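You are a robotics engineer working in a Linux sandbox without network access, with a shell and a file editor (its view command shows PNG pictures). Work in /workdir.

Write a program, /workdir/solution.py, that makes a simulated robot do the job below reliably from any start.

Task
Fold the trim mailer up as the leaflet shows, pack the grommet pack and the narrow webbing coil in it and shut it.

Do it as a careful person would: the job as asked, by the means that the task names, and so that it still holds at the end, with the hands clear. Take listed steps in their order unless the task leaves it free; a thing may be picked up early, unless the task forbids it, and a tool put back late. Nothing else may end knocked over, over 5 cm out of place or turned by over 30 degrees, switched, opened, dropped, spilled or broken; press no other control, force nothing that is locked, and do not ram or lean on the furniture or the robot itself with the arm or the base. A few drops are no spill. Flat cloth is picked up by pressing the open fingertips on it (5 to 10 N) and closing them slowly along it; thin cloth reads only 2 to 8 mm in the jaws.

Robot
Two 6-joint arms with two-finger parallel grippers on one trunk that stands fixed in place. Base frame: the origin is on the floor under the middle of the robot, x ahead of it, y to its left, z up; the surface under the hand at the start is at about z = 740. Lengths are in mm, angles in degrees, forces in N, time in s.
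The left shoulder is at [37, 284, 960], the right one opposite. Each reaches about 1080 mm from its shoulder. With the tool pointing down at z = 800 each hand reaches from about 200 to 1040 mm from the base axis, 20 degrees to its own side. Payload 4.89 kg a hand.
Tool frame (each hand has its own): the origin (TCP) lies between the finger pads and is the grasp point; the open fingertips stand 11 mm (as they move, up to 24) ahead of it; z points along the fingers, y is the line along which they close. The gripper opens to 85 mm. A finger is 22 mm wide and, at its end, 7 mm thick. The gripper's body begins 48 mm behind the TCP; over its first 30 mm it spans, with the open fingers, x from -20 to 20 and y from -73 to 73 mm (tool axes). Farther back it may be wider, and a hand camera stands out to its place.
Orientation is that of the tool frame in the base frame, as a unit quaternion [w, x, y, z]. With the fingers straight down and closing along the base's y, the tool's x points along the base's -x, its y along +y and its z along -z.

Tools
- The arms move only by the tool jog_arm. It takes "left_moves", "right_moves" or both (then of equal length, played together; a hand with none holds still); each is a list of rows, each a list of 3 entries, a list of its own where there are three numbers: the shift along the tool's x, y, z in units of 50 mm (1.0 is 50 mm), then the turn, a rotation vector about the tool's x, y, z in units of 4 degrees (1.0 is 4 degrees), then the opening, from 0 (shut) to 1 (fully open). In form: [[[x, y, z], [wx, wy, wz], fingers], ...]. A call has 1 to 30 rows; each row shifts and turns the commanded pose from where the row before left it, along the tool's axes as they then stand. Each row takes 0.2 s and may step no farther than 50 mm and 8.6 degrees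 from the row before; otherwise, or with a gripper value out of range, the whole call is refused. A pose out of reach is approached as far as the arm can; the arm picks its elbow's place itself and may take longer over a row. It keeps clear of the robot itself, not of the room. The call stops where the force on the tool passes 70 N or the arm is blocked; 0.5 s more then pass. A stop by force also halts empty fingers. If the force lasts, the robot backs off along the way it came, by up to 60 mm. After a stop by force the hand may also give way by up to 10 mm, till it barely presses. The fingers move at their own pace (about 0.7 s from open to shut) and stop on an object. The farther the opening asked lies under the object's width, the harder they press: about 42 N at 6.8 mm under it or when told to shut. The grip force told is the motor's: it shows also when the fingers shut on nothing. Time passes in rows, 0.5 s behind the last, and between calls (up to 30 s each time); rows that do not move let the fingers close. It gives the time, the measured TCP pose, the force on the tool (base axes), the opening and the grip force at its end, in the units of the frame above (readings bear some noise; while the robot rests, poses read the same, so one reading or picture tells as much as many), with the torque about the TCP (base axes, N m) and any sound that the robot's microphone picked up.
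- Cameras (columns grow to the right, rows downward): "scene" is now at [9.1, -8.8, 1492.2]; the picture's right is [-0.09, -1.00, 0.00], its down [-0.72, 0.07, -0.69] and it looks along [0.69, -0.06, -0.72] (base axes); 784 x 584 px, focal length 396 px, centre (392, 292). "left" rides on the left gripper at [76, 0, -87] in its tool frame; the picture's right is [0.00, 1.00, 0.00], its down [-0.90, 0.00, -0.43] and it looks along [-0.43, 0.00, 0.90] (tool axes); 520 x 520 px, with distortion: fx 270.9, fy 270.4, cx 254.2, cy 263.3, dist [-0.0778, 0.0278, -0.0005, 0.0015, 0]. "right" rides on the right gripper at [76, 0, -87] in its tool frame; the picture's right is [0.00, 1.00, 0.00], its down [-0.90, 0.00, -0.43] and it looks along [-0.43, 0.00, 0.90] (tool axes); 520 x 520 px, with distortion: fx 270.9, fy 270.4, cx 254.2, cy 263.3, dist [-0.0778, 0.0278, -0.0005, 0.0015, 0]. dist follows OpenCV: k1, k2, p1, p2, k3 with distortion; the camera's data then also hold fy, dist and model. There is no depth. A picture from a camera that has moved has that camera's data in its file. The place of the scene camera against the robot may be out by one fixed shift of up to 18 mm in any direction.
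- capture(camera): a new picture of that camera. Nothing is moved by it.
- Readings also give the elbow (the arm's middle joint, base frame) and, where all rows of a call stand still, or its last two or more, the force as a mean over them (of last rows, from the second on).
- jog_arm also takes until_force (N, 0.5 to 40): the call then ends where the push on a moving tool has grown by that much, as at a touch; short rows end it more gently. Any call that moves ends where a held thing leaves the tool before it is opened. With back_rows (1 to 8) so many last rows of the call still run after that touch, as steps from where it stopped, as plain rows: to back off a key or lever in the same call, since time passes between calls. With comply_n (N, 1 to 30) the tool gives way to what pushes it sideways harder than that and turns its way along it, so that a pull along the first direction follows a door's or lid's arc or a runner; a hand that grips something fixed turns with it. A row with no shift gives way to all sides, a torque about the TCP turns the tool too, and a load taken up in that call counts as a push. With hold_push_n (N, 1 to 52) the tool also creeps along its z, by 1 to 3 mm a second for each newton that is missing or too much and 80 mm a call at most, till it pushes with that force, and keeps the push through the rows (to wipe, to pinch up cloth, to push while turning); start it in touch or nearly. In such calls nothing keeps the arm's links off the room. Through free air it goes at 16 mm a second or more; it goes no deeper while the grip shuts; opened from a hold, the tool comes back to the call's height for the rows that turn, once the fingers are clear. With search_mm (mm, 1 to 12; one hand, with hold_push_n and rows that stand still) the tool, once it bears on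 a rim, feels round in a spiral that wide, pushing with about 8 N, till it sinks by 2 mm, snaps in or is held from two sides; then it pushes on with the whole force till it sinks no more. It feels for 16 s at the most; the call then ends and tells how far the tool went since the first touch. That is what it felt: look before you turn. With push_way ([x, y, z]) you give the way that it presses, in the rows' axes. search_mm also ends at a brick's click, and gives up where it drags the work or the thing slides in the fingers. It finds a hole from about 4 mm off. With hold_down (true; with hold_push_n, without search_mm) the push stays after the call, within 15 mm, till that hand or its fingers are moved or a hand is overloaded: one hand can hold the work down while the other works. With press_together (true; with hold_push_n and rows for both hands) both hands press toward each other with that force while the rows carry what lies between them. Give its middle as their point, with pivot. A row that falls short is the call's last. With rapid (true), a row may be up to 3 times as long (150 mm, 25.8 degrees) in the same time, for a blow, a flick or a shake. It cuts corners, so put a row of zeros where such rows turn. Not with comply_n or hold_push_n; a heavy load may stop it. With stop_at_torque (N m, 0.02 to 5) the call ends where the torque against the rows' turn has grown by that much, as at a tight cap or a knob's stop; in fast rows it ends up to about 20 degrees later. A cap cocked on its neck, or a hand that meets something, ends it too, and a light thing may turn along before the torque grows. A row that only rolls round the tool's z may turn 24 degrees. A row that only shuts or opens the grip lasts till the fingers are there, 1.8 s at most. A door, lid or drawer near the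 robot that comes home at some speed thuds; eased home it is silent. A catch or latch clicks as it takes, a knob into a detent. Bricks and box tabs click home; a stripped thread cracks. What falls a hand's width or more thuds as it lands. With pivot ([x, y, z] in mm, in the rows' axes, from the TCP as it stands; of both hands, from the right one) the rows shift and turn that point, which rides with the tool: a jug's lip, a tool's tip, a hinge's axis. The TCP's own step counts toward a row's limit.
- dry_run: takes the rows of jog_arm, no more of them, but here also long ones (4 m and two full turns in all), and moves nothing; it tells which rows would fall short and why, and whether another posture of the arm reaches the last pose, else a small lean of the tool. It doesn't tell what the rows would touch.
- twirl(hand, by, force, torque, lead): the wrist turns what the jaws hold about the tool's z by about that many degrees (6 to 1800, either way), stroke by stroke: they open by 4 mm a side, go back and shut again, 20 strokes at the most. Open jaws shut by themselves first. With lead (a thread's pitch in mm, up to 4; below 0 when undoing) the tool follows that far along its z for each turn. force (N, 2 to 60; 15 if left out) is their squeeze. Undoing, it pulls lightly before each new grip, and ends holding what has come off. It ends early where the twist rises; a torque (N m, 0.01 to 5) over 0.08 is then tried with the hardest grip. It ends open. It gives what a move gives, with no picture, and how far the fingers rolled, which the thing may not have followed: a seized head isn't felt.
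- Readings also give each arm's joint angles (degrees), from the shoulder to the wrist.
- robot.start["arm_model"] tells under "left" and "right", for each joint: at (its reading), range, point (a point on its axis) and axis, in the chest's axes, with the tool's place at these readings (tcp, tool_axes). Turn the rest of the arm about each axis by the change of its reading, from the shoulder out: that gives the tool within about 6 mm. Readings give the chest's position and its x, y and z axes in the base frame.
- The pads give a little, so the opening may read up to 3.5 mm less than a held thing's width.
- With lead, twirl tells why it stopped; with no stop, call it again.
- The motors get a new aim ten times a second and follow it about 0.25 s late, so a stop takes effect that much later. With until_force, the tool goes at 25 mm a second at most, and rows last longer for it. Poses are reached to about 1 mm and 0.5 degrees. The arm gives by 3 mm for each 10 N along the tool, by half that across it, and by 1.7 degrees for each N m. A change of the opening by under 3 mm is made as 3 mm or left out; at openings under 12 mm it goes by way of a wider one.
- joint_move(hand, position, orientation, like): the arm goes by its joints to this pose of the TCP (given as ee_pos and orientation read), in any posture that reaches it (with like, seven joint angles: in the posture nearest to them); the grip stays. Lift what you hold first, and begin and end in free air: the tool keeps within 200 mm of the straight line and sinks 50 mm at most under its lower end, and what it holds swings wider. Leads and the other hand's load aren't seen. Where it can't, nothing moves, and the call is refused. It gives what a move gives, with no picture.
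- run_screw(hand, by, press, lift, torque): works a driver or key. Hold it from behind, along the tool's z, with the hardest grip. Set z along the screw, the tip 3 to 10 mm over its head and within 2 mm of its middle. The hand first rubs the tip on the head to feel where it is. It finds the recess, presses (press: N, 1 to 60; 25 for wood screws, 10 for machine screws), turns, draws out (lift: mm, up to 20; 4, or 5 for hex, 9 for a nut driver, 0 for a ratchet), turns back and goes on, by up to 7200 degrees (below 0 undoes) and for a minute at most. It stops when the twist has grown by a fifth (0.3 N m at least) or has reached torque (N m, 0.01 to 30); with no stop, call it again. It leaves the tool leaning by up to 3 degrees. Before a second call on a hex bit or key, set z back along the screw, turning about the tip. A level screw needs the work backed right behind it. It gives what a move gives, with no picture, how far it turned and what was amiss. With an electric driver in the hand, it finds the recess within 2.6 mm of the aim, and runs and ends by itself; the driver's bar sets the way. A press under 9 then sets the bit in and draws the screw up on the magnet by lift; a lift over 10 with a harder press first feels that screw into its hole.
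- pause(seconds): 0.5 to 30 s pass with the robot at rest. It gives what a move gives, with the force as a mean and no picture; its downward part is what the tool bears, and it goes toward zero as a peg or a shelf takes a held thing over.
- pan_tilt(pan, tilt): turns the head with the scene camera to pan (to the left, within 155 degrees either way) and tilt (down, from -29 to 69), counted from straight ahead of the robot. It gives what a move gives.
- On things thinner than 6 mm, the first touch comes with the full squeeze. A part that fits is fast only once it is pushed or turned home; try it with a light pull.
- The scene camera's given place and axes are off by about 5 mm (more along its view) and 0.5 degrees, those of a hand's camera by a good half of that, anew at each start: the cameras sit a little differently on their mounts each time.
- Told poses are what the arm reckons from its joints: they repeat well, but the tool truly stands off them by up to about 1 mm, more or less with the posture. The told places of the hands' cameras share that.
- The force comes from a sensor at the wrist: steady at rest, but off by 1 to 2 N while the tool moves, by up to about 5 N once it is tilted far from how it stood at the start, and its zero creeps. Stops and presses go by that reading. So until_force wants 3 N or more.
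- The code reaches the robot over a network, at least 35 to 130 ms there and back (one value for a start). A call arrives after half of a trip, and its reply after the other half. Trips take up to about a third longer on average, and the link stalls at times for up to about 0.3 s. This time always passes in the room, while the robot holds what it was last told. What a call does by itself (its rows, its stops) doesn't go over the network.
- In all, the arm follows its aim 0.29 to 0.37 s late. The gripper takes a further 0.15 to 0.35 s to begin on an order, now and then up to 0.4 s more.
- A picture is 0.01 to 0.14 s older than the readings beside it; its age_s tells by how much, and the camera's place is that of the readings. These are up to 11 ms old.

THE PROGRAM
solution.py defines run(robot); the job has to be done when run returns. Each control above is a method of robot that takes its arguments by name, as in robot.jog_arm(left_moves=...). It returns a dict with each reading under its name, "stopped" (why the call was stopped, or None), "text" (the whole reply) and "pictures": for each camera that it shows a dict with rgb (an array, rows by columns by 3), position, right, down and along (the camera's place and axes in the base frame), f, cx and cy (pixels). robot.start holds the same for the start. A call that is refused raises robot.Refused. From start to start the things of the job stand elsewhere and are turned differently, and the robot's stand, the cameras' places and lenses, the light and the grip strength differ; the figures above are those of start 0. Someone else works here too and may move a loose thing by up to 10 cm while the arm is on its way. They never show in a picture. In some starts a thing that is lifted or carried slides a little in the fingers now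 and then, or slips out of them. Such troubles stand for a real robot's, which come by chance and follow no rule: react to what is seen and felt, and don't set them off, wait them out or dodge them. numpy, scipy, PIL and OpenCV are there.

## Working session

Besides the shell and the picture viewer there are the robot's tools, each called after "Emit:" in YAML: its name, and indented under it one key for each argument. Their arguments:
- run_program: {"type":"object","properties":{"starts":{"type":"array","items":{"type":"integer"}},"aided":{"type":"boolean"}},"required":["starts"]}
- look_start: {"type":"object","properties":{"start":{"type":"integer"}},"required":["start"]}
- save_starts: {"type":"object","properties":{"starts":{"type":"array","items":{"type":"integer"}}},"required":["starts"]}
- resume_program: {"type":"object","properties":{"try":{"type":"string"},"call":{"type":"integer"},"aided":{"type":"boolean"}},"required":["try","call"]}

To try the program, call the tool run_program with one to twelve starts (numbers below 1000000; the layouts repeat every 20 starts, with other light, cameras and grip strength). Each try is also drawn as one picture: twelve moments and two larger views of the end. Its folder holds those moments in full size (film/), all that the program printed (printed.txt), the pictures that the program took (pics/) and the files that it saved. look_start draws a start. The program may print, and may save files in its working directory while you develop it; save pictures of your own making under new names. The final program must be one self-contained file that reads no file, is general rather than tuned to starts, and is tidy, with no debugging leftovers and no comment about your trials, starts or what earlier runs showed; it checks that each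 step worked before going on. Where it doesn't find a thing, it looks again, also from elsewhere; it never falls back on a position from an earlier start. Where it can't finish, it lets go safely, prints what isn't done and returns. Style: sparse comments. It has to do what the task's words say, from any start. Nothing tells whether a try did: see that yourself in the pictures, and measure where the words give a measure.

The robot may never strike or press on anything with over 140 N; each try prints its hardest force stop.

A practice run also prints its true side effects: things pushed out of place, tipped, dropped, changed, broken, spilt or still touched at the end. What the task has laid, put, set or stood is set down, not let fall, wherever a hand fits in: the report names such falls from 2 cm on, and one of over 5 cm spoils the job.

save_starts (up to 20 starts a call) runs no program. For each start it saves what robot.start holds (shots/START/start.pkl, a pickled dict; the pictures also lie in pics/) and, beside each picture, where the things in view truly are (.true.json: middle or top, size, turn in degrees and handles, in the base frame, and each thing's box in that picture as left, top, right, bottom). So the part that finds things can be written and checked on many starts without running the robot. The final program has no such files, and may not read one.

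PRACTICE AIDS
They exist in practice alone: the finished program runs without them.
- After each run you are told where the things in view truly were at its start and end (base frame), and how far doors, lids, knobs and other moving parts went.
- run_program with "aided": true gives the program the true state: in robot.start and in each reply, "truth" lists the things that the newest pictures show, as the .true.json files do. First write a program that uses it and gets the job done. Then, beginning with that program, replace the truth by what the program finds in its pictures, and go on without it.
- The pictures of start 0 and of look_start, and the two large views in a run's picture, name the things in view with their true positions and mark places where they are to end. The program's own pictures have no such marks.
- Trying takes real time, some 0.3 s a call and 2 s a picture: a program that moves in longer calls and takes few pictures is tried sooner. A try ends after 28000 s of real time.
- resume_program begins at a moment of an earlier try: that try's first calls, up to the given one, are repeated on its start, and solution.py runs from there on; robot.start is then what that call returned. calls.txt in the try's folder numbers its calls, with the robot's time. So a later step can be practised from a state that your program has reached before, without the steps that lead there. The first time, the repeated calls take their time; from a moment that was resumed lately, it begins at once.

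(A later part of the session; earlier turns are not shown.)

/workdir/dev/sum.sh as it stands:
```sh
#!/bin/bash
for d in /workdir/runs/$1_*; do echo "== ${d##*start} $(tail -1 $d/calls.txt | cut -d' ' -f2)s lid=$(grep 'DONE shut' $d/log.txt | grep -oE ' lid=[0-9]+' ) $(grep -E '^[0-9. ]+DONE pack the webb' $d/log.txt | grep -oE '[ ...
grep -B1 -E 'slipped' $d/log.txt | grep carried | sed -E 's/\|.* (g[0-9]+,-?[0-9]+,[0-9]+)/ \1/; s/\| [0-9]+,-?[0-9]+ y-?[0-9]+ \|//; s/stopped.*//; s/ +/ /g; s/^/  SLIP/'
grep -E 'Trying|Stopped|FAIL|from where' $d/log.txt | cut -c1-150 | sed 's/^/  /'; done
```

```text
truly, parts that move: trim mailer right inner wall turns from 90 (shut) to 0 (open) degrees: 0 at the start, 0 to 108.4 on the way, 87.3 at the end; trim mailer right wall top turns from 90 (shut) to 0 (open) degrees: 0 at the start, 0 to 98.9 on the way, 92 at the end; trim mailer right outer wall turns from 90 (shut) to 0 (open) degrees: -0 at the start, -0 to 90.4 on the way, 89.5 at the end; trim mailer right back ear turns from 90 (shut) to 0 (open) degrees: 0 at the start, -13 to 154.3 on the way, 89.5 at the end; trim mailer right front ear turns from 90 (shut) to 0 (open) degrees: -0 at the start, -7.7 to 158.6 on the way, 89.5 at the end; trim mailer right lid wing turns from 90 (shut) to 0 (open) degrees: 0 at the start, 0 to 155.2 on the way, 88.9 at the end; trim mailer back wall turns from 90 (shut) to 0 (open) degrees: -0 at the start, -0.2 to 141.4 on the way, 91.2 at the end; trim mailer front wall turns from 90 (shut) to 0 (open) degrees: 0 at the start, -2.9 to 138.5 on the way, 89.2 at the end

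start 329: the program ran to its end; ended at 550 s after 328 calls; force stops 0; side effects: none; picture: runs/060_start329/film.png
truly, at the start (base frame, mm): trim mailer middle [756.0, 97.0, 741.0], turned 140.0 degrees; grommet pack middle [970.0, -309.0, 748.0], turned -40.0 degrees; trim mailer inside top [753.0, 94.0, 743.0], turned 140.0 degrees; narrow webbing coil middle [902.0, 260.0, 748.0], turned -57.0 degrees; trim mailer right inner wall middle [614.0, 218.0, 741.0], turned to 0.0 degrees (shut 90.0, open 0.0); trim mailer right wall top middle [638.0, 198.0, 741.0], turned to 0.0 degrees (shut 90.0, open 0.0); trim mailer right front ear middle [723.0, 236.0, 741.0], turned to -0.0 degrees (shut 90.0, open 0.0); trim mailer right outer wall middle [663.0, 177.0, 741.0], turned to -0.0 degrees (shut 90.0, open 0.0); trim mailer left lid wing middle [724.0, -99.0, 741.0], turned to 0.0 degrees (shut 90.0, open 0.0); trim mailer tuck flap middle [594.0, -93.0, 741.0], turned to -0.0 degrees (shut 90.0, open 0.0); trim mailer right back ear middle [614.0, 108.0, 741.0], turned to 0.0 degrees (shut 90.0, open 0.0); trim mailer lid middle [646.0, -32.0, 741.0], turned to -0.0 degrees (shut 90.0, open 0.0); trim mailer left back ear middle [789.0, -41.0, 741.0], turned to 0.0 degrees (shut 90.0, open 0.0); trim mailer front wall middle [811.0, 162.0, 741.0], turned to 0.0 degrees (shut 90.0, open 0.0); trim mailer right lid wing middle [567.0, 35.0, 741.0], turned to 0.0 degrees (shut 90.0, open 0.0); trim mailer back wall middle [700.0, 32.0, 741.0], turned to -0.0 degrees (shut 90.0, open 0.0)
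truly, at the end (base frame, mm): trim mailer middle [656.0, 5.0, 741.0], turned -90.0 degrees; trim mailer right wall top middle [656.0, -85.0, 799.0], turned to 91.8 degrees (shut 90.0, open 0.0); trim mailer left wall top middle [656.0, 95.0, 799.0], turned to 92.7 degrees (shut 90.0, open 0.0); trim mailer right outer wall middle [656.0, -89.0, 771.0], turned to 89.5 degrees (shut 90.0, open 0.0); trim mailer left outer wall middle [656.0, 98.0, 771.0], turned to 89.5 degrees (shut 90.0, open 0.0); trim mailer right lid wing middle [656.0, -78.0, 778.0], turned to 88.8 degrees (shut 90.0, open 0.0); trim mailer left lid wing middle [655.0, 87.0, 778.0], turned to 88.8 degrees (shut 90.0, open 0.0); trim mailer right inner wall middle [656.0, -82.0, 771.0], turned to 87.4 degrees (shut 90.0, open 0.0); trim mailer left inner wall middle [656.0, 91.0, 771.0], turned to 86.6 degrees (shut 90.0, open 0.0); trim mailer lid middle [656.0, 5.0, 799.0], turned to 88.8 degrees (shut 90.0, open 0.0); trim mailer tuck flap middle [602.0, 5.0, 774.0], turned to 90.7 degrees (shut 90.0, open 0.0); trim mailer front wall middle [599.0, 5.0, 770.0], turned to 89.2 degrees (shut 90.0, open 0.0); trim mailer back wall middle [712.0, 5.0, 771.0], turned to 91.2 degrees (shut 90.0, open 0.0)
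truly, parts that move: trim mailer right inner wall turns from 90 (shut) to 0 (open) degrees: 0 at the start, 0 to 110.5 on the way, 87.4 at the end; trim mailer right wall top turns from 90 (shut) to 0 (open) degrees: 0 at the start, 0 to 99.4 on the way, 91.8 at the end; trim mailer right front ear turns from 90 (shut) to 0 (open) degrees: -0 at the start, -9.4 to 160.2 on the way, 89.5 at the end; trim mailer right outer wall turns from 90 (shut) to 0 (open) degrees: -0 at the start, -0.1 to 90.6 on the way, 89.5 at the end; trim mailer left lid wing turns from 90 (shut) to 0 (open) degrees: 0 at the start, 0 to 151.1 on the way, 88.8 at the end; trim mailer tuck flap turns from 90 (shut) to 0 (open) degrees: -0 at the start, -0.7 to 116 on the way, 90.7 at the end; trim mailer right back ear turns from 90 (shut) to 0 (open) degrees: 0 at the start, -12.9 to 154.2 on the way, 89.5 at the end; trim mailer lid turns from 90 (shut) to 0 (open) degrees: -0 at the start, -3.2 to 88.8 on the way, 88.8 at the end

start 332: the program ran to its end; ended at 502 s after 297 calls; force stops 0; side effects: none; picture: runs/060_start332/film.png
truly, at the start (base frame, mm): trim mailer middle [722.0, -8.0, 741.0], turned -57.0 degrees; grommet pack middle [784.0, -384.0, 748.0], turned 83.0 degrees; trim mailer inside top [725.0, -6.0, 743.0], turned -57.0 degrees; narrow webbing coil middle [818.0, 298.0, 748.0], turned -154.0 degrees; trim mailer right front ear middle [715.0, -150.0, 741.0], turned to -0.0 degrees (shut 90.0, open 0.0); trim mailer left inner wall middle [619.0, 148.0, 741.0], turned to 0.0 degrees (shut 90.0, open 0.0); trim mailer left wall top middle [637.0, 121.0, 741.0], turned to 0.0 degrees (shut 90.0, open 0.0); trim mailer front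 wall middle [651.0, -55.0, 741.0], turned to 0.0 degrees (shut 90.0, open 0.0); trim mailer left outer wall middle [655.0, 94.0, 741.0], turned to -0.0 degrees (shut 90.0, open 0.0); trim mailer left front ear middle [589.0, 42.0, 741.0], turned to -0.0 degrees (shut 90.0, open 0.0); trim mailer right wall top middle [807.0, -137.0, 741.0], turned to 0.0 degrees (shut 90.0, open 0.0); trim mailer right outer wall middle [790.0, -110.0, 741.0], turned to -0.0 degrees (shut 90.0, open 0.0); trim mailer right inner wall middle [825.0, -163.0, 741.0], turned to 0.0 degrees (shut 90.0, open 0.0); trim mailer left back ear middle [729.0, 134.0, 741.0], turned to 0.0 degrees (shut 90.0, open 0.0)
truly, at the end (base frame, mm): trim mailer middle [655.0, 1.0, 741.0], turned -89.0 degrees; trim mailer right wall top middle [657.0, -89.0, 799.0], turned to 91.8 degrees (shut 90.0, open 0.0); trim mailer left wall top middle [654.0, 91.0, 800.0], turned to 90.1 degrees (shut 90.0, open 0.0); trim mailer right outer wall middle [657.0, -92.0, 771.0], turned to 89.5 degrees (shut 90.0, open 0.0); trim mailer left outer wall middle [654.0, 95.0, 771.0], turned to 89.5 degrees (shut 90.0, open 0.0); trim mailer right lid wing middle [656.0, -81.0, 778.0], turned to 88.9 degrees (shut 90.0, open 0.0); trim mailer right inner wall middle [657.0, -85.0, 771.0], turned to 87.5 degrees (shut 90.0, open 0.0); trim mailer left lid wing middle [654.0, 84.0, 778.0], turned to 88.9 degrees (shut 90.0, open 0.0); trim mailer left inner wall middle [654.0, 88.0, 771.0], turned to 89.2 degrees (shut 90.0, open 0.0); trim mailer lid middle [656.0, 1.0, 799.0], turned to 89.3 degrees (shut 90.0, open 0.0); trim mailer tuck flap middle [601.0, 0.0, 773.0], turned to 90.3 degrees (shut 90.0, open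 0.0); trim mailer front wall middle [599.0, 0.0, 770.0], turned to 89.2 degrees (shut 90.0, open 0.0); trim mailer back wall middle [711.0, 2.0, 771.0], turned to 91.2 degrees (shut 90.0, open 0.0)
truly, parts that move: trim mailer right front ear turns from 90 (shut) to 0 (open) degrees: -0 at the start, -12.7 to 158.6 on the way, 89.5 at the end; trim mailer left inner wall turns from 90 (shut) to 0 (open) degrees: 0 at the start, 0 to 109.9 on the way, 89.2 at the end; trim mailer left wall top turns from 90 (shut) to 0 (open) degrees: 0 at the start, 0 to 92.1 on the way, 90.1 at the end; trim mailer front wall turns from 90 (shut) to 0 (open) degrees: 0 at the start, -2.9 to 140.9 on the way, 89.2 at the end; trim mailer left outer wall turns from 90 (shut) to 0 (open) degrees: -0 at the start, -0 to 90.7 on the way, 89.5 at the end; trim mailer left front ear turns from 90 (shut) to 0 (open) degrees: -0 at the start, -12.7 to 158.5 on the way, 89.5 at the end; trim mailer right wall top turns from 90 (shut) to 0 (open) degrees: 0 at the start, 0 to 99.4 on the way, 91.8 at the end; trim mailer right outer wall turns from 90 (shut) to 0 (open) degrees: -0 at the start, -0 to 90.5 on the way, 89.5 at the end

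start 338: the program ran to its end; ended at 634 s after 395 calls; force stops 0; side effects: none; picture: runs/060_start338/film.png
truly, at the start (base frame, mm): trim mailer middle [781.0, 3.0, 741.0], turned 156.0 degrees; grommet pack middle [931.0, -197.0, 748.0], turned -61.0 degrees; trim mailer inside top [779.0, -1.0, 743.0], turned 156.0 degrees; narrow webbing coil middle [926.0, 150.0, 748.0], turned -36.0 degrees; trim mailer right front ear middle [709.0, 126.0, 741.0], turned to -0.0 degrees (shut 90.0, open 0.0); trim mailer tuck flap middle [681.0, -226.0, 741.0], turned to -0.0 degrees (shut 90.0, open 0.0); trim mailer right inner wall middle [610.0, 78.0, 741.0], turned to 0.0 degrees (shut 90.0, open 0.0); trim mailer right wall top middle [639.0, 65.0, 741.0], turned to 0.0 degrees (shut 90.0, open 0.0); trim mailer right outer wall middle [668.0, 52.0, 741.0], turned to -0.0 degrees (shut 90.0, open 0.0); trim mailer lid middle [713.0, -152.0, 741.0], turned to -0.0 degrees (shut 90.0, open 0.0); trim mailer right lid wing middle [618.0, -112.0, 741.0], turned to 0.0 degrees (shut 90.0, open 0.0); trim mailer front wall middle [815.0, 81.0, 741.0], turned to 0.0 degrees (shut 90.0, open 0.0); trim mailer left lid wing middle [807.0, -194.0, 741.0], turned to 0.0 degrees (shut 90.0, open 0.0); trim mailer right back ear middle [642.0, -28.0, 741.0], turned to 0.0 degrees (shut 90.0, open 0.0); trim mailer back wall middle [746.0, -76.0, 741.0], turned to -0.0 degrees (shut 90.0, open 0.0)
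truly, at the end (base frame, mm): trim mailer middle [656.0, 2.0, 741.0], turned -87.0 degrees; trim mailer right wall top middle [660.0, -88.0, 799.0], turned to 92.3 degrees (shut 90.0, open 0.0); trim mailer left wall top middle [652.0, 92.0, 799.0], turned to 91.0 degrees (shut 90.0, open 0.0); trim mailer right outer wall middle [660.0, -91.0, 771.0], turned to 89.5 degrees (shut 90.0, open 0.0); trim mailer right lid wing middle [660.0, -80.0, 778.0], turned to 90.0 degrees (shut 90.0, open 0.0); trim mailer left outer wall middle [651.0, 96.0, 771.0], turned to 89.5 degrees (shut 90.0, open 0.0); trim mailer right inner wall middle [660.0, -84.0, 771.0], turned to 87.0 degrees (shut 90.0, open 0.0); trim mailer left lid wing middle [652.0, 85.0, 778.0], turned to 88.9 degrees (shut 90.0, open 0.0); trim mailer left inner wall middle [652.0, 89.0, 771.0], turned to 88.3 degrees (shut 90.0, open 0.0); trim mailer lid middle [656.0, 2.0, 799.0], turned to 89.4 degrees (shut 90.0, open 0.0); trim mailer tuck flap middle [602.0, 0.0, 773.0], turned to 90.2 degrees (shut 90.0, open 0.0); trim mailer front wall middle [599.0, 0.0, 770.0], turned to 89.2 degrees (shut 90.0, open 0.0); trim mailer back wall middle [712.0, 5.0, 771.0], turned to 91.2 degrees (shut 90.0, open 0.0)
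truly, parts that move: trim mailer right front ear turns from 90 (shut) to 0 (open) degrees: -0 at the start, -9.1 to 159.3 on the way, 89.5 at the end; trim mailer tuck flap turns from 90 (shut) to 0 (open) degrees: -0 at the start, -0.8 to 117.2 on the way, 90.2 at the end; trim mailer right inner wall turns from 90 (shut) to 0 (open) degrees: 0 at the start, 0 to 110.8 on the way, 87 at the end; trim mailer right wall top turns from 90 (shut) to 0 (open) degrees: 0 at the start, 0 to 99.4 on the way, 92.3 at the end; trim mailer right outer wall turns from 90 (shut) to 0 (open) degrees: -0 at the start, -0 to 90.5 on the way, 89.5 at the end; trim mailer lid turns from 90 (shut) to 0 (open) degrees: -0 at the start, -3.6 to 89.4 on the way, 89.4 at the end; trim mailer right lid wing turns from 90 (shut) to 0 (open) degrees: 0 at the start, 0 to 157.6 on the way, 90 at the end; trim mailer front wall turns from 90 (shut) to 0 (open) degrees: 0 at the start, -3.1 to 139.2 on the way, 89.2 at the end
```

```bash
cd /workdir; dev/sum.sh 060
```

```text
== 320 541.3s lid= lid=89 g652,-36,751 n650,41,751 
== 321 533.4s lid= lid=90 g648,-39,751 n649,38,751 
  SLIP376.3 carried 32.8 g827,-299,748 n744,369,748 L(-0,0,-0) R(0,0,0) [297.8 180.3 30.3] 
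== 322 536.8s lid= lid=90 g653,-38,751 n647,38,751 
== 323 512.1s lid= lid=88 g658,-38,751 n652,39,751 
== 324 569.3s lid= lid=90 g651,-37,751 n653,40,751 
== 325 532.1s lid= lid=90 g650,-39,751 n648,38,751 
== 326 482.9s lid= lid=88 g649,-34,751 n651,43,751 
== 327 500.3s lid= lid=90 g654,-38,751 n651,38,751 
== 328 558.6s lid= lid=90 g650,-36,751 n649,41,751 
  The grommet pack is 60 mm from where it was seen before.
== 329 550.1s lid= lid=89 g653,-33,751 n652,43,751 
  The webbing coil is 80 mm from where it was seen before.
== 332 502.4s lid= lid=89 g653,-37,751 n651,39,751 
== 338 633.5s lid= lid=89 g653,-34,751 n653,43,751 
  SLIP485.6 carried 14.0 g674,-248,748 n738,372,748 L(1,0,0) R(0,0,0) [207.3 4.9 53.8] 
  The webbing coil is 56 mm from where it was seen before.
```

```bash
cd /workdir; grep -E "STATE|DONE set the box|surveyed|DONE pack" runs/060_start326/log.txt | cut -c1-330; grep -B1 "DONE set the box" runs/060_start326/log.txt | head -1 | cut -c1-100; t=$(grep "DONE set the box" runs/060_start326/log.txt | awk '{print $1}'); grep " $t s" runs/060_start326/calls.txt
```

```text
 10.8 surveyed [682.8  57.6 740. ] -95.3 868 0.1 |  g725,-352,748 n827,286,748 | 683,57 y-96 | L(0,0,0) R(0,0,0)   
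STATE job.box = Frame([682.8, 57.6, 740.0], -95.33); job.bench = Frame([552.0, 0.0, 740.0], -89.66); job.level = {} ; job.rig.mounts.update({'left': vec(*[0.41, -0.64, -1.79, -0.19, 0.23, -0.38]), 'right': vec(*[0.21, -1.36, 2.54, -0.27, 0.08, -0.11])})
 27.8 surveyed [626.    2.5 739.3] -91.0 622 0.0 |  g725,-352,748 n827,286,748 | 626,2 y-91 | L(0,0,0) R(0,0,0)   
337.3 DONE set the box back | LBe=90 Li=87 Lo=90 Lt=92 RBe=90 Ri=88 Rlidwg=5 Ro=90 Rt=91 g725,-352,748 n827,286,748 | 646,3 y-89 | L(0,0,0) R(0,0,-0)   
359.5 DONE pack the grommet pack | F=89 Li=87 Lo=90 Lt=92 RBe=90 Ri=88 Rlidwg=5 Ro=90 Rt=91 g649,-33,751 n827,286,748 | 647,3 y-89 | L(0,0,0) R(0,0,0)   
383.5 DONE pack the webbing coil | F=89 LBe=90 Li=87 Lo=90 Lt=92 Ri=88 Rlidwg=5 Ro=90 Rt=91 g649,-34,751 n651,43,751 | 647,3 y-89 | L(0,0,0) R(-0,0,-0)   
337.3 fit [646.5   4.3] -88.8 {'lid': 3} 348 [0.1, 1.5] | LBe=90 Li=87 Lo=90 Lt=92 RBe=90 Ri=88 Rlid
204 337.3 s jog_arm
```

```bash
cd /workdir && ls && cat dev/final.sh && wc -l src/*.py && ls runs | tail -5
```

```text
__pycache__
all.png
dev
pics
runs
shots
solution.py
src
start0
z.png
z2.png
#!/bin/bash
cd /workdir
cat src/[a-z]_*.py | grep -vE 'self\.note\(|job\.note\(|self\.dump\(|self\.state\(\)|# dev' > solution.py
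python3 -m py_compile solution.py && python3 - <<'P'
import ast,re
s=open('solution.py').read(); t=ast.parse(s)
names=[n.name for n in ast.walk(t) if isinstance(n,(ast.FunctionDef,ast.ClassDef))]+[n.id for n in ast.walk(t) if isinstance(n,ast.Name) and isinstance(n.ctx,ast.Store)]+[n.attr for n in ast.walk(t) if isinstance(n,ast.Attribute) and isinstance(n.ctx,ast.Store)]
print('unused:',sorted({n for n in names if len(re.findall(r'\b%s\b'%n,s))<2}))
for f in ast.walk(t):
    if isinstance(f,ast.FunctionDef):
        st={n.id for n in ast.walk(f) if isinstance(n,ast.Name) and isinstance(n.ctx,ast.Store)}|{a.arg for a in f.args.args}
        ld={n.id for n in ast.walk(f) if isinstance(n,ast.Name) and isinstance(n.ctx,ast.Load)}
        if st-ld-{'_'}: print(f.name,st-ld-{'_'})
print(len(s.split('\n')),'lines; longest',max(map(len,s.split('\n'))))
P
  185 src/a_geom.py
  300 src/b_sight.py
  147 src/c_rig.py
  233 src/d_job.py
  291 src/e_fold.py
  132 src/f_pack.py
   95 src/g_shut.py
   69 src/h_run.py
 1452 total
060_start327
060_start328
060_start329
060_start332
060_start338
```

```bash
cd /workdir && cat src/f_pack.py
```

```text
    # ------------------------------------------------------------ the articles

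    def spot(self, article):
        """Finds an article roughly: from the head, and failing that from the hands."""
        rig = self.rig
        for spread in (0, 450, 260, 380):
            views = []
            if spread:
                self.unpin()
                rig.travel({side: [self.bench.pose((side * spread, 260 - spread / 2, 300),
                                                   leaning(side, 20, -60, 0), OPEN)] for side in SIDES})
                views = [rig.look(side) for side in SIDES]
            for view in [*views, rig.look('scene')]:
                if place := find_article(view, article, self.box, self.angles):
                    self.places[article] = place
                    return place
        raise Failure(f'the {article.name} was not found')

    def reach_for(self, side, article, place):
        """The grip across an article, and how far it leans; a far one is reached with more lean."""
        home = vec(60, -side * 420, place.origin[2]) - place.origin
        facing = np.degrees(np.arctan2(home[1], home[0])) + 90
        twist = wrap(place.yaw - facing, 180) if article.length > article.width else 0.
        extra = np.interp(np.linalg.norm(home), (860, 980), (0, 15))
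        lean = 18 + extra * cosd(twist)
        rot = spin((0, 1, 0), -extra * sind(twist)) @ attitude((0, -1), lean)
        grip = Frame(place.origin, facing + twist).pose((0, 0, GRIP_Z), rot, article.width)
        return grip._replace(gap=OPEN), lean

    def beside(self, side, pose, z):
        """The pose moved out to the way round the mailer's raised lid."""
        u, v, _ = self.box.local(pose.tcp)
        return pose._replace(tcp=self.box.point((side * max(side * u, 280), v, z))) if self.angles else pose

    def pick(self, article):
        """Takes an article up a little; returns the hand and its lean."""
        rig, place = self.rig, self.places[article] or self.spot(article)
        self.unpin()
        for _ in range(6):
            side = RIGHT if place.origin[1] < 0 else LEFT
            over = self.reach_for(side, article, place)[0].backed(100)
            far = np.linalg.norm(over.tcp - rig.aim[side].tcp) > 150
            rig.move(side, self.beside(side, over, 140) if far else over, over)
            seen = self.places[article] = find_article(rig.look(side), article, self.box, self.angles)
            self.note('over', side, article.name, place.origin, seen and (seen.origin, round(seen.yaw)))
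            if not seen:
                rig.move(side, self.beside(side, over.shifted(60 * UP), 170), self.rest_pose(side))
                place = self.spot(article)
                continue
            moved, place = np.linalg.norm(seen.origin - place.origin), seen
            if moved > 25:
                print(f'The {article.name} is {moved:.0f} mm from where it was seen before.')
                continue
            grip, lean = self.reach_for(side, article, place)
            rig.move(side, grip.backed(45))
            touched = rig.feel(side, grip.tcp - rig.aim[side].tcp, step=5., newtons=6.)
            self.note('down', side, touched)
            if not touched and abs(rig.grip(side, 0) - article.width) < 6:
                if self.carry(side, article, rig.aim[side].shifted(25 * UP), step=13.):
                    return side, lean
            rig.grip(side, OPEN)
            rig.move(side, rig.aim[side].backed(60))
        raise Failure(f'the {article.name} could not be picked up')

    def carry(self, side, article, *poses, step=35.):
        """Carries an article; tells whether it is still in the fingers."""
        rig = self.rig
        stopped = rig.play({side: rig.path(side, [pose._replace(gap=0.) for pose in poses], step)})
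        rig.tare(side)
        self.note('carried', side, rig.width(side))
        if SLIPPED in (stopped or '') or abs(rig.width(side) - article.width) > 9:
            print(f'The {article.name} slipped out of the fingers.')
            return False
        if stopped:
            raise Failure(f'the {article.name} met something on its way')
        return True

    def deliver(self, side, article, *poses):
        """Carries an article along the poses and lowers it at the last until it rests."""
        rig, self.places[article] = self.rig, None
        if not self.carry(side, article, *poses):
            rig.move(side, rig.aim[side].shifted(70 * UP))
            return False
        rig.feel(side, -45 * UP, step=3.)
        self.note('set', side, rig.width(side))
        rig.grip(side, article.width + 12)
        clear = rig.aim[side].backed(30)
        rig.move(side, clear, clear.shifted(75 * UP))
        return True

    def clear_way(self, way=(), margin=25.):
        """Sets aside an article that lies where the card or the hands will pass."""
        work = self.work_place() if way else self.box
        shapes = [place.point(outline) for place in [work, *way] for outline in outlines({}).values()]
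        shapes.append(work.point([(u, v, 0) for u, v in mirrored([(240, -113), (240, 110), (165, 205)])]))

        def room(point):
            return -max(cv2.pointPolygonTest(np.float32(shape[:, :2]), tuple(point[:2]), True) for shape in shapes)
        for article in ARTICLES:
            if room((self.places[article] or self.spot(article)).origin) < article.length / 2 + margin:
                side, lean = self.pick(article)
                others = [place.origin for other, place in self.places.items() if place and other != article]
                spots = [self.bench.point((side * u, v, 0)) for u in (370, 430) for v in (190, 110, 270)]
                spot = Frame(max(spots, key=lambda p: min(
                    90, room(p), *[np.linalg.norm(p - other) - 50 for other in others])), self.bench.yaw)
                if self.deliver(side, article, spot.pose((0, 0, GRIP_Z + 20), attitude((0, -1), lean), article.width)):
                    self.places[article] = spot
                return True
        return False

    def pack(self, article):
        """Lays an article in the free half of the box, the hand tipped inward so that it clears the wall."""
        rig = self.rig
        side, lean = self.pick(article)
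        slot = -np.copysign(1, sum(self.packed.values())) if self.packed else RIGHT
        rot = spin((0, 1, 0), -12 * slot) @ attitude((0, -1), lean)

        def pose(u, z):
            return self.box.pose((u, 4, z), rot, article.width)
        low = rig.aim[side]
        self.deliver(side, article, self.beside(side, low, self.box.local(low.tcp)[2]),
                     low._replace(tcp=pose(side * 230, 35).tcp, rot=self.box.axes @ attitude((0, -1), lean)),
                     pose(side * 170, 100), pose(37 * slot, 100), pose(37 * slot, 42))
        rig.move(side, self.beside(side, rig.aim[side], 150))

    def is_packed(self, article):
        place = find_packed(self.views.values(), article, self.box)
        self.note('packed', None, place)
        if place is not None:
            self.packed[article], self.places[article] = place[0], None
        return place is not None
```

```bash
cd /workdir && cat src/h_run.py src/d_job.py
```

```text
    # ------------------------------------------------------------ the whole job

    def stands(self, crease, angle):
        """Whether a crease was seen to keep its angle; ears and wings mostly show against other card."""
        if self.angles[crease] < angle - 13:
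            return False
        if crease[0] in ('front ear', 'back ear', 'wing'):
            self.note('relief', None, crease, round(float(relief(self.views[crease[1]], self.box, self.angles, crease)), 2))
            return relief(self.views[crease[1]], self.box, self.angles, crease) > .6
        return True

    def plan(self):
        """The steps in the leaflet's order."""
        def ears(side):
            return [Step(f'fold the {SIDES[side]} {wall} ear', partial(self.fold_ear, side, wall),
                         {(wall + ' ear', side): 90.}) for wall in ('back', 'front')]
        return [
            Step('line the blank up', self.line_up, {}),
            Step('lift the back wall', self.lift_back, {'back': 62., 'lid': 0.}),
            Step('crease the back wall', self.crease_back, {'back': 83.}),
            Step('raise the front wall', self.raise_front, {'front': 83.}),
            *ears(RIGHT),
            Step('draw the mailer to the edge', partial(self.draw_to_edge, LEFT), {}, self.at_brink),
            *ears(LEFT),
            Step('square the walls', partial(self.square_walls, LEFT), {'front': 85., 'back': 85.}),
            *[Step(f'roll the {SIDES[side]} wall', partial(self.fold_side, side),
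                   {(name, side): 90. for name in ('outer', 'top', 'inner')}, partial(self.is_seated, side))
              for side in SIDES],
            Step('set the box back', partial(self.slide_back, RIGHT), {}, lambda: self.depth() > 75),
            *[Step(f'pack the {article.name}', partial(self.pack, article), {}, partial(self.is_packed, article))
              for article in ARTICLES],
            *[Step(f'fold the {SIDES[side]} wing', partial(self.fold_wing, side), {('wing', side): 90.})
              for side in SIDES],
            Step('shut the lid', partial(self.shut, LEFT), {'lid': 90., 'tuck': 90.}, self.is_shut),
        ]

    def perform(self, step):
        """Does a step, looks at what came of it, and does it again if need be."""
        for _ in range(4):
            try:
                if self.views and ('outer', RIGHT) not in self.angles:
                    while self.clear_way(margin=8.):
                        self.locate()
                step.action()
            except Failure as trouble:
                print(f'Trying to {step.name}: {trouble}.')
                self.withdraw()
                if not self.views:
                    continue
                self.locate(step.goal, in_doubt=True)
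            else:
                self.locate(step.goal)
            if step.check() if step.check else all(self.stands(*crease) for crease in step.goal.items()):
                return
        raise Failure(f'four tries to {step.name} were in vain')


def run(robot):
    job = Job(robot)
    steps = job.plan()
    try:
        while steps:
            job.perform(steps[0])
            job.note('DONE ' + steps[0].name)
            steps.pop(0)
    except (Failure, robot.Refused) as trouble:
        print(f'Stopped: {trouble}. Not done: {", ".join(step.name for step in steps)}.')
        job.withdraw()


# ---------------------------------------------------------------- the job

OVERHANG = 42.
SETTLE = 8.
GRIP_Z = 7.5
PINCH = 5.5
BLANK = np.vstack(list(outlines({}).values()))
NOOK = vec(141, 57, 0)

Step = namedtuple('Step', 'name action goal check', defaults=[None])


def rolled(angle):
    """The fingers straight down, the camera turned this far from the front toward the right."""
    return attitude(camera=(sind(angle), -cosd(angle)))


def in_reach(side, point, slack=0.):
    return np.hypot(point[0] - 60, point[1] + side * 420) < 880 + slack


class Job:
    def __init__(self, robot):
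        self.rig = Rig(robot)
        self.box, self.bench, self.holder = Frame([700, 0, BENCH_Z], 0), None, None
        self.angles, self.level, self.views = {}, {}, {}
        self.places, self.packed = dict.fromkeys(ARTICLES), {}
        self.latched, self.seated = set(), set()

    def rest_pose(self, side):
        return Frame([430, 0, BENCH_Z], -90).pose((side * 450, 0, 270), rolled(0), OPEN)

    def mark_articles(self, view):
        for article, place in self.places.items():
            self.places[article] = find_article(view, article, self.box, self.angles) or place

    def misfit(self, views, frame=None, angles=None):
        others = [place for place in self.places.values() if place]
        return max(misfit(view, frame or self.box, angles or self.angles, self.bench, others) for view in views)

    def depth(self, u=0., v=0.):
        """How far in from the front edge of the bench a point of the mailer is."""
        return self.bench.local(self.box.point((u, v, 0)))[1]

    def find_blank(self):
        rig = self.rig
        rig.travel({side: [self.rest_pose(side)] for side in SIDES})
        for pan, tilt in ((0, 46), (12, 50), (-12, 42)):
            rig.reading = rig.robot.pan_tilt(pan=pan, tilt=tilt)
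            view = rig.look('scene')
            frame, score = search_card(view, self.box, {})
            if score > .6:
                self.box = fit_card([view], frame, {}, reaches=(6, 4, 3))[0]
                self.mark_articles(view)
                return view
        raise Failure('the blank was not found')

    def view_blank(self, roll, height):
        middle = self.box.point((0, 30, 0))
        over = Frame([min(middle[0], 740), np.clip(middle[1], -120, 120), middle[2]], -90)
        self.rig.travel({side: [over.pose((side * 140, 0, height), attitude(
            (side, 0), 12, (side * sind(roll), -cosd(roll))))] for side in SIDES})
        return [self.rig.look(side) for side in SIDES]

    def survey_blank(self, calibrate=False):
        """Looks at the flat blank from above; its known outline can also true up the hand cameras."""
        for roll, height in ((-15, 190), (-15, 230), (20, 260)):
            views = self.view_blank(roll, height)
            frame, score = max((search_card(view, self.box, {}) for view in views), key=lambda found: found[1])
            if score > .4:
                self.box = frame
                views += self.view_blank(80, 170) if calibrate else []
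                self.box, _, support = fit_card(views, frame, {}, calibrate=SIDES.values() if calibrate else ())
                for view in views:
                    self.bench = self.bench or find_bench_edge(view, self.box)
                self.note('surveyed', None, self.box.origin, round(self.box.yaw, 1), sum(support.values()), self.bench and round(self.misfit(views), 1))
                if self.bench and sum(support.values()) > 70 * len(views) and self.misfit(views) < 15:
                    return
            self.find_blank()
        raise Failure('the blank was not seen clearly from above')

    def work_place(self):
        return Frame(self.bench.point((0, 113 - OVERHANG, 0)), self.bench.yaw)

    def blank_way(self, turn):
        """The blank's places as it turns and goes to the front edge, clear of the back of the bench."""
        def home(yaw):
            depths = (BLANK @ spin(UP, yaw - self.bench.yaw).T)[:, 1]
            return vec(0, min(-OVERHANG - depths.min(), BENCH_DEPTH - depths.max(), 135), 0)
        away = self.bench.local(self.box.origin) - home(self.box.yaw)
        count = int(max(abs(turn) / 6, np.linalg.norm(away) / 12, 2)) + 1
        return [Frame(self.bench.point(home(self.box.yaw + turn * t) + away * (1 - t) ** 2), self.box.yaw + turn * t)
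                for t in np.linspace(0, 1, count + 1)]

    def plan_shift(self):
        """Picks two opposite nooks of the blank, one for each hand, and the way they can take it."""
        wanted, plans = wrap(self.bench.yaw - self.box.yaw), []
        for signs in ((1, 1, 0), (1, -1, 0), (-1, 1, 0), (-1, -1, 0)):
            nooks = {side: side * NOOK * signs for side in SIDES}
            slant = wrap(self.box.yaw + 90 + np.degrees(np.arctan2(*nooks[RIGHT][1::-1])))
            turn = np.clip(slant + wanted, -72, 72) - slant
            way = self.blank_way(turn)
            if abs(slant) < 75 and abs(turn) > min(abs(wanted), 15) - 1e-3 and all(
                    in_reach(side, place.point(nooks[side] * 1.15)) for side in SIDES for place in way):
                plans.append((abs(turn) - abs(slant + turn / 2) / 100, nooks, way, turn))
        return max(plans, key=lambda plan: plan[0])[1:] if plans else None

    def touch_down(self, side, pose, *before):
        self.rig.move(side, *before, pose.shifted(6 * UP))
        if not self.rig.feel(side, -14 * UP):
            raise Failure('the fingers touched nothing where they were to press')

    def draw_nearer(self):
        """Slides the blank toward the robot under a fingertip."""
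        rig, side = self.rig, RIGHT if self.box.origin[1] < 0 else LEFT
        pose = Frame(self.box.origin, -90).pose((0, 0, CARD), attitude((0, -1), 25))
        rig.move(-side, self.rest_pose(-side))
        self.touch_down(side, pose, pose.shifted(60 * UP))
        rig.bear(side, -9 * UP, tries=1)
        way = self.work_place().origin - self.box.origin
        pull = unit(way) * min(1.5 * np.linalg.norm(way), 110)
        rig.push(side, rig.aim[side].shifted(pull), step=10.)
        rig.move(side, rig.aim[side].shifted(40 * UP))
        self.box = Frame(self.box.origin + .6 * pull, self.box.yaw)

    def shift_blank(self, nooks, way, turn):
        """Steers the blank between two fingertips set on the bench beside it."""
        rig = self.rig
        quarter = round(wrap(self.bench.yaw - self.box.yaw - turn / 2) / 90)
        half = vec(11, 7, 0) if quarter % 2 else vec(7, 11, 0)

        def pose(side, place, play, z):
            tip = nooks[side] + np.sign(nooks[side]) * (half + play)
            return place.pose(tip + (z - place.origin[2]) * UP, rolled(90 * quarter))
        z = self.box.origin[2]
        rig.travel({side: [pose(side, way[0], 8, z + height) for height in (70, 7)] for side in SIDES})
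        if self.misfit([rig.look(side) for side in SIDES]) > 8:
            return rig.travel({side: [rig.aim[side].shifted(60 * UP)] for side in SIDES})
        for side in SIDES:
            on_bench = self.bench.local(rig.aim[side].tip())[1] > 10
            if side not in self.level and on_bench and rig.feel(side, -14 * UP):
                self.level[side] = rig.pose(side).tip()[2]
        if not self.level:
            raise Failure('the bench top was not felt')
        self.bench.origin[2] = z = min(self.level.values())
        low = {side: min(self.level.get(side, z), z + 1.5) + .5 for side in SIDES}
        rig.play({side: rig.path(side, [pose(side, way[0], 8, low[side])]
                                 + [pose(side, place, 1.5, low[side]) for place in way], 50.) for side in SIDES})
        rig.travel({side: [pose(side, way[-1], 4, z + height) for height in (2, 40)] for side in SIDES})
        self.box = Frame([*way[-1].origin[:2], z], way[-1].yaw)

    def lined_up(self):
        off = self.work_place().local(self.box.origin)
        return self.level and abs(off[0]) < 20 and abs(off[1]) < 8 and abs(wrap(self.box.yaw - self.bench.yaw)) < 3

    def line_up(self):
        """Brings the blank square to the front edge of the bench, its front wall overhanging."""
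        scene, rough = self.find_blank(), self.box
        self.survey_blank(calibrate=True)
        self.state()
        if np.linalg.norm(self.box.origin - rough.origin) < 45:
            scene.mount[:3] += (self.box.origin - rough.origin) @ scene.axes
            self.mark_articles(scene)
        for _ in range(14):
            if self.clear_way(self.blank_way(wrap(self.bench.yaw - self.box.yaw))):
                self.survey_blank()
            elif self.lined_up():
                return
            else:
                plan = self.plan_shift()
                self.shift_blank(*plan) if plan else self.draw_nearer()
                self.survey_blank(calibrate=self.lined_up())
        raise Failure('the blank could not be lined up')

    def standby(self, side):
        return self.box.pose((side * 240, -40, 150), leaning(side, 15))

    def stand_by(self):
        """Takes the hands that hold nothing to where they see the mailer; returns which they are."""
        free = [side for side in SIDES if side != self.holder]
        goals = {side: [self.standby(side)] for side in free
                 if np.linalg.norm(self.rig.aim[side].tcp - self.standby(side).tcp) > 15}
        if goals:
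            self.rig.travel(goals)
        return free

    def withdraw(self):
        """Sets down or lets go of what the hands hold and backs them away, from any pose."""
        rig = self.rig
        for side in sorted(SIDES, key=lambda side: side == self.holder):
            rig.aim[side] = rig.pose(side)
            if rig.read(side, 'gripper_force') > 5 and rig.width(side) > 2:
                if rig.width(side) > 45:
                    rig.feel(side, -150 * UP, step=5., newtons=6.)
                rig.grip(side, min(rig.width(side) + 16, OPEN))
            lifted = rig.aim[side].shifted(15 * UP * (side == self.holder))
            if np.linalg.norm(lifted.tcp - self.standby(side).tcp) > 30 and self.box.local(lifted.tcp)[2] < 260:
                rig.play({side: rig.path(side, [lifted, lifted.backed(90), lifted.backed(90).shifted(60 * UP)], 30.)})
        self.holder = None

    def fit(self, views, frame, angles, loose=()):
        hinged = ['front', 'back'] if 'front' in angles else ['back', 'lid']
        if ('outer', LEFT) in angles:
            hinged = ['lid'] if angles['lid'] < 75 else []
        loose = [name for name in angles if name in hinged or name in loose]
        frame, angles, support = fit_card(views, frame, angles, loose)
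        seen = sum(support.values()) > 25 * len(views)
        self.note('fit', None, frame.origin[:2], round(frame.yaw, 1), {k: round(angles[k]) for k in loose}, sum(support.values()), [round(self.misfit([v], frame, angles), 1) for v in views])
        return self.misfit(views, frame, angles) if seen else np.inf, frame, angles

    def locate(self, goal=None, in_doubt=False):
        """Finds the mailer anew, and how far the creases named in goal have come toward it."""
        goal = goal or {}
        shapes = [{**self.angles, **{name: share * angle + (1 - share) * self.angles.get(name, 0.)
                                     for name, angle in goal.items()}} for share in np.linspace(1, 0, 8 if goal else 1)]
        for tolerance in (7, 12, 25):
            self.views = {side: self.rig.look(side) for side in self.stand_by()}
            views, scene = list(self.views.values()), self.rig.look('scene')
            best = self.fit(views, self.box, shapes[0])
            self.dump(views + [scene], *best[1:])
            if best[0] > 7 or in_doubt:
                places = [search_card(scene, self.box, shape, range(-45, 46, 3))[0] for shape in (shapes[0], shapes[-1])]
                for frame in [self.box, *places]:
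                    shape = min(shapes, key=lambda angles: self.misfit(views, frame, angles))
                    other = self.fit(views, frame, shape, () if shape is shapes[0] else goal)
                    best = other if other[0] < .7 * best[0] - 1 else best
            if best[0] < tolerance:
                _, self.box, self.angles = best
                return self.mark_articles(scene)
            self.unpin()
        raise Failure('the mailer was not seen in a shape that it could have')
```

```bash
cd /workdir && dev/final.sh && awk 'length>120{print FILENAME": "FNR": "length}' solution.py && grep -n '#' solution.py | head -40 && cp solution.py dev/cand_061.py
```

```text
unused: []
sample {'self'}
rest_pose {'self'}
reach_for {'self'}
1415 lines; longest 122
solution.py: 851: 121
solution.py: 966: 122
solution.py: 1086: 122
118:# The die cut: each panel's parent, a point and the way of its crease, and its outline.
188:# ---------------------------------------------------------------- pictures
488:# ---------------------------------------------------------------- the robot
634:# ---------------------------------------------------------------- the job
862:    # ------------------------------------------------------------ creasing
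1134:    # ------------------------------------------------------------ the articles
1261:    # ------------------------------------------------------------ shutting
1349:    # ------------------------------------------------------------ the whole job
```

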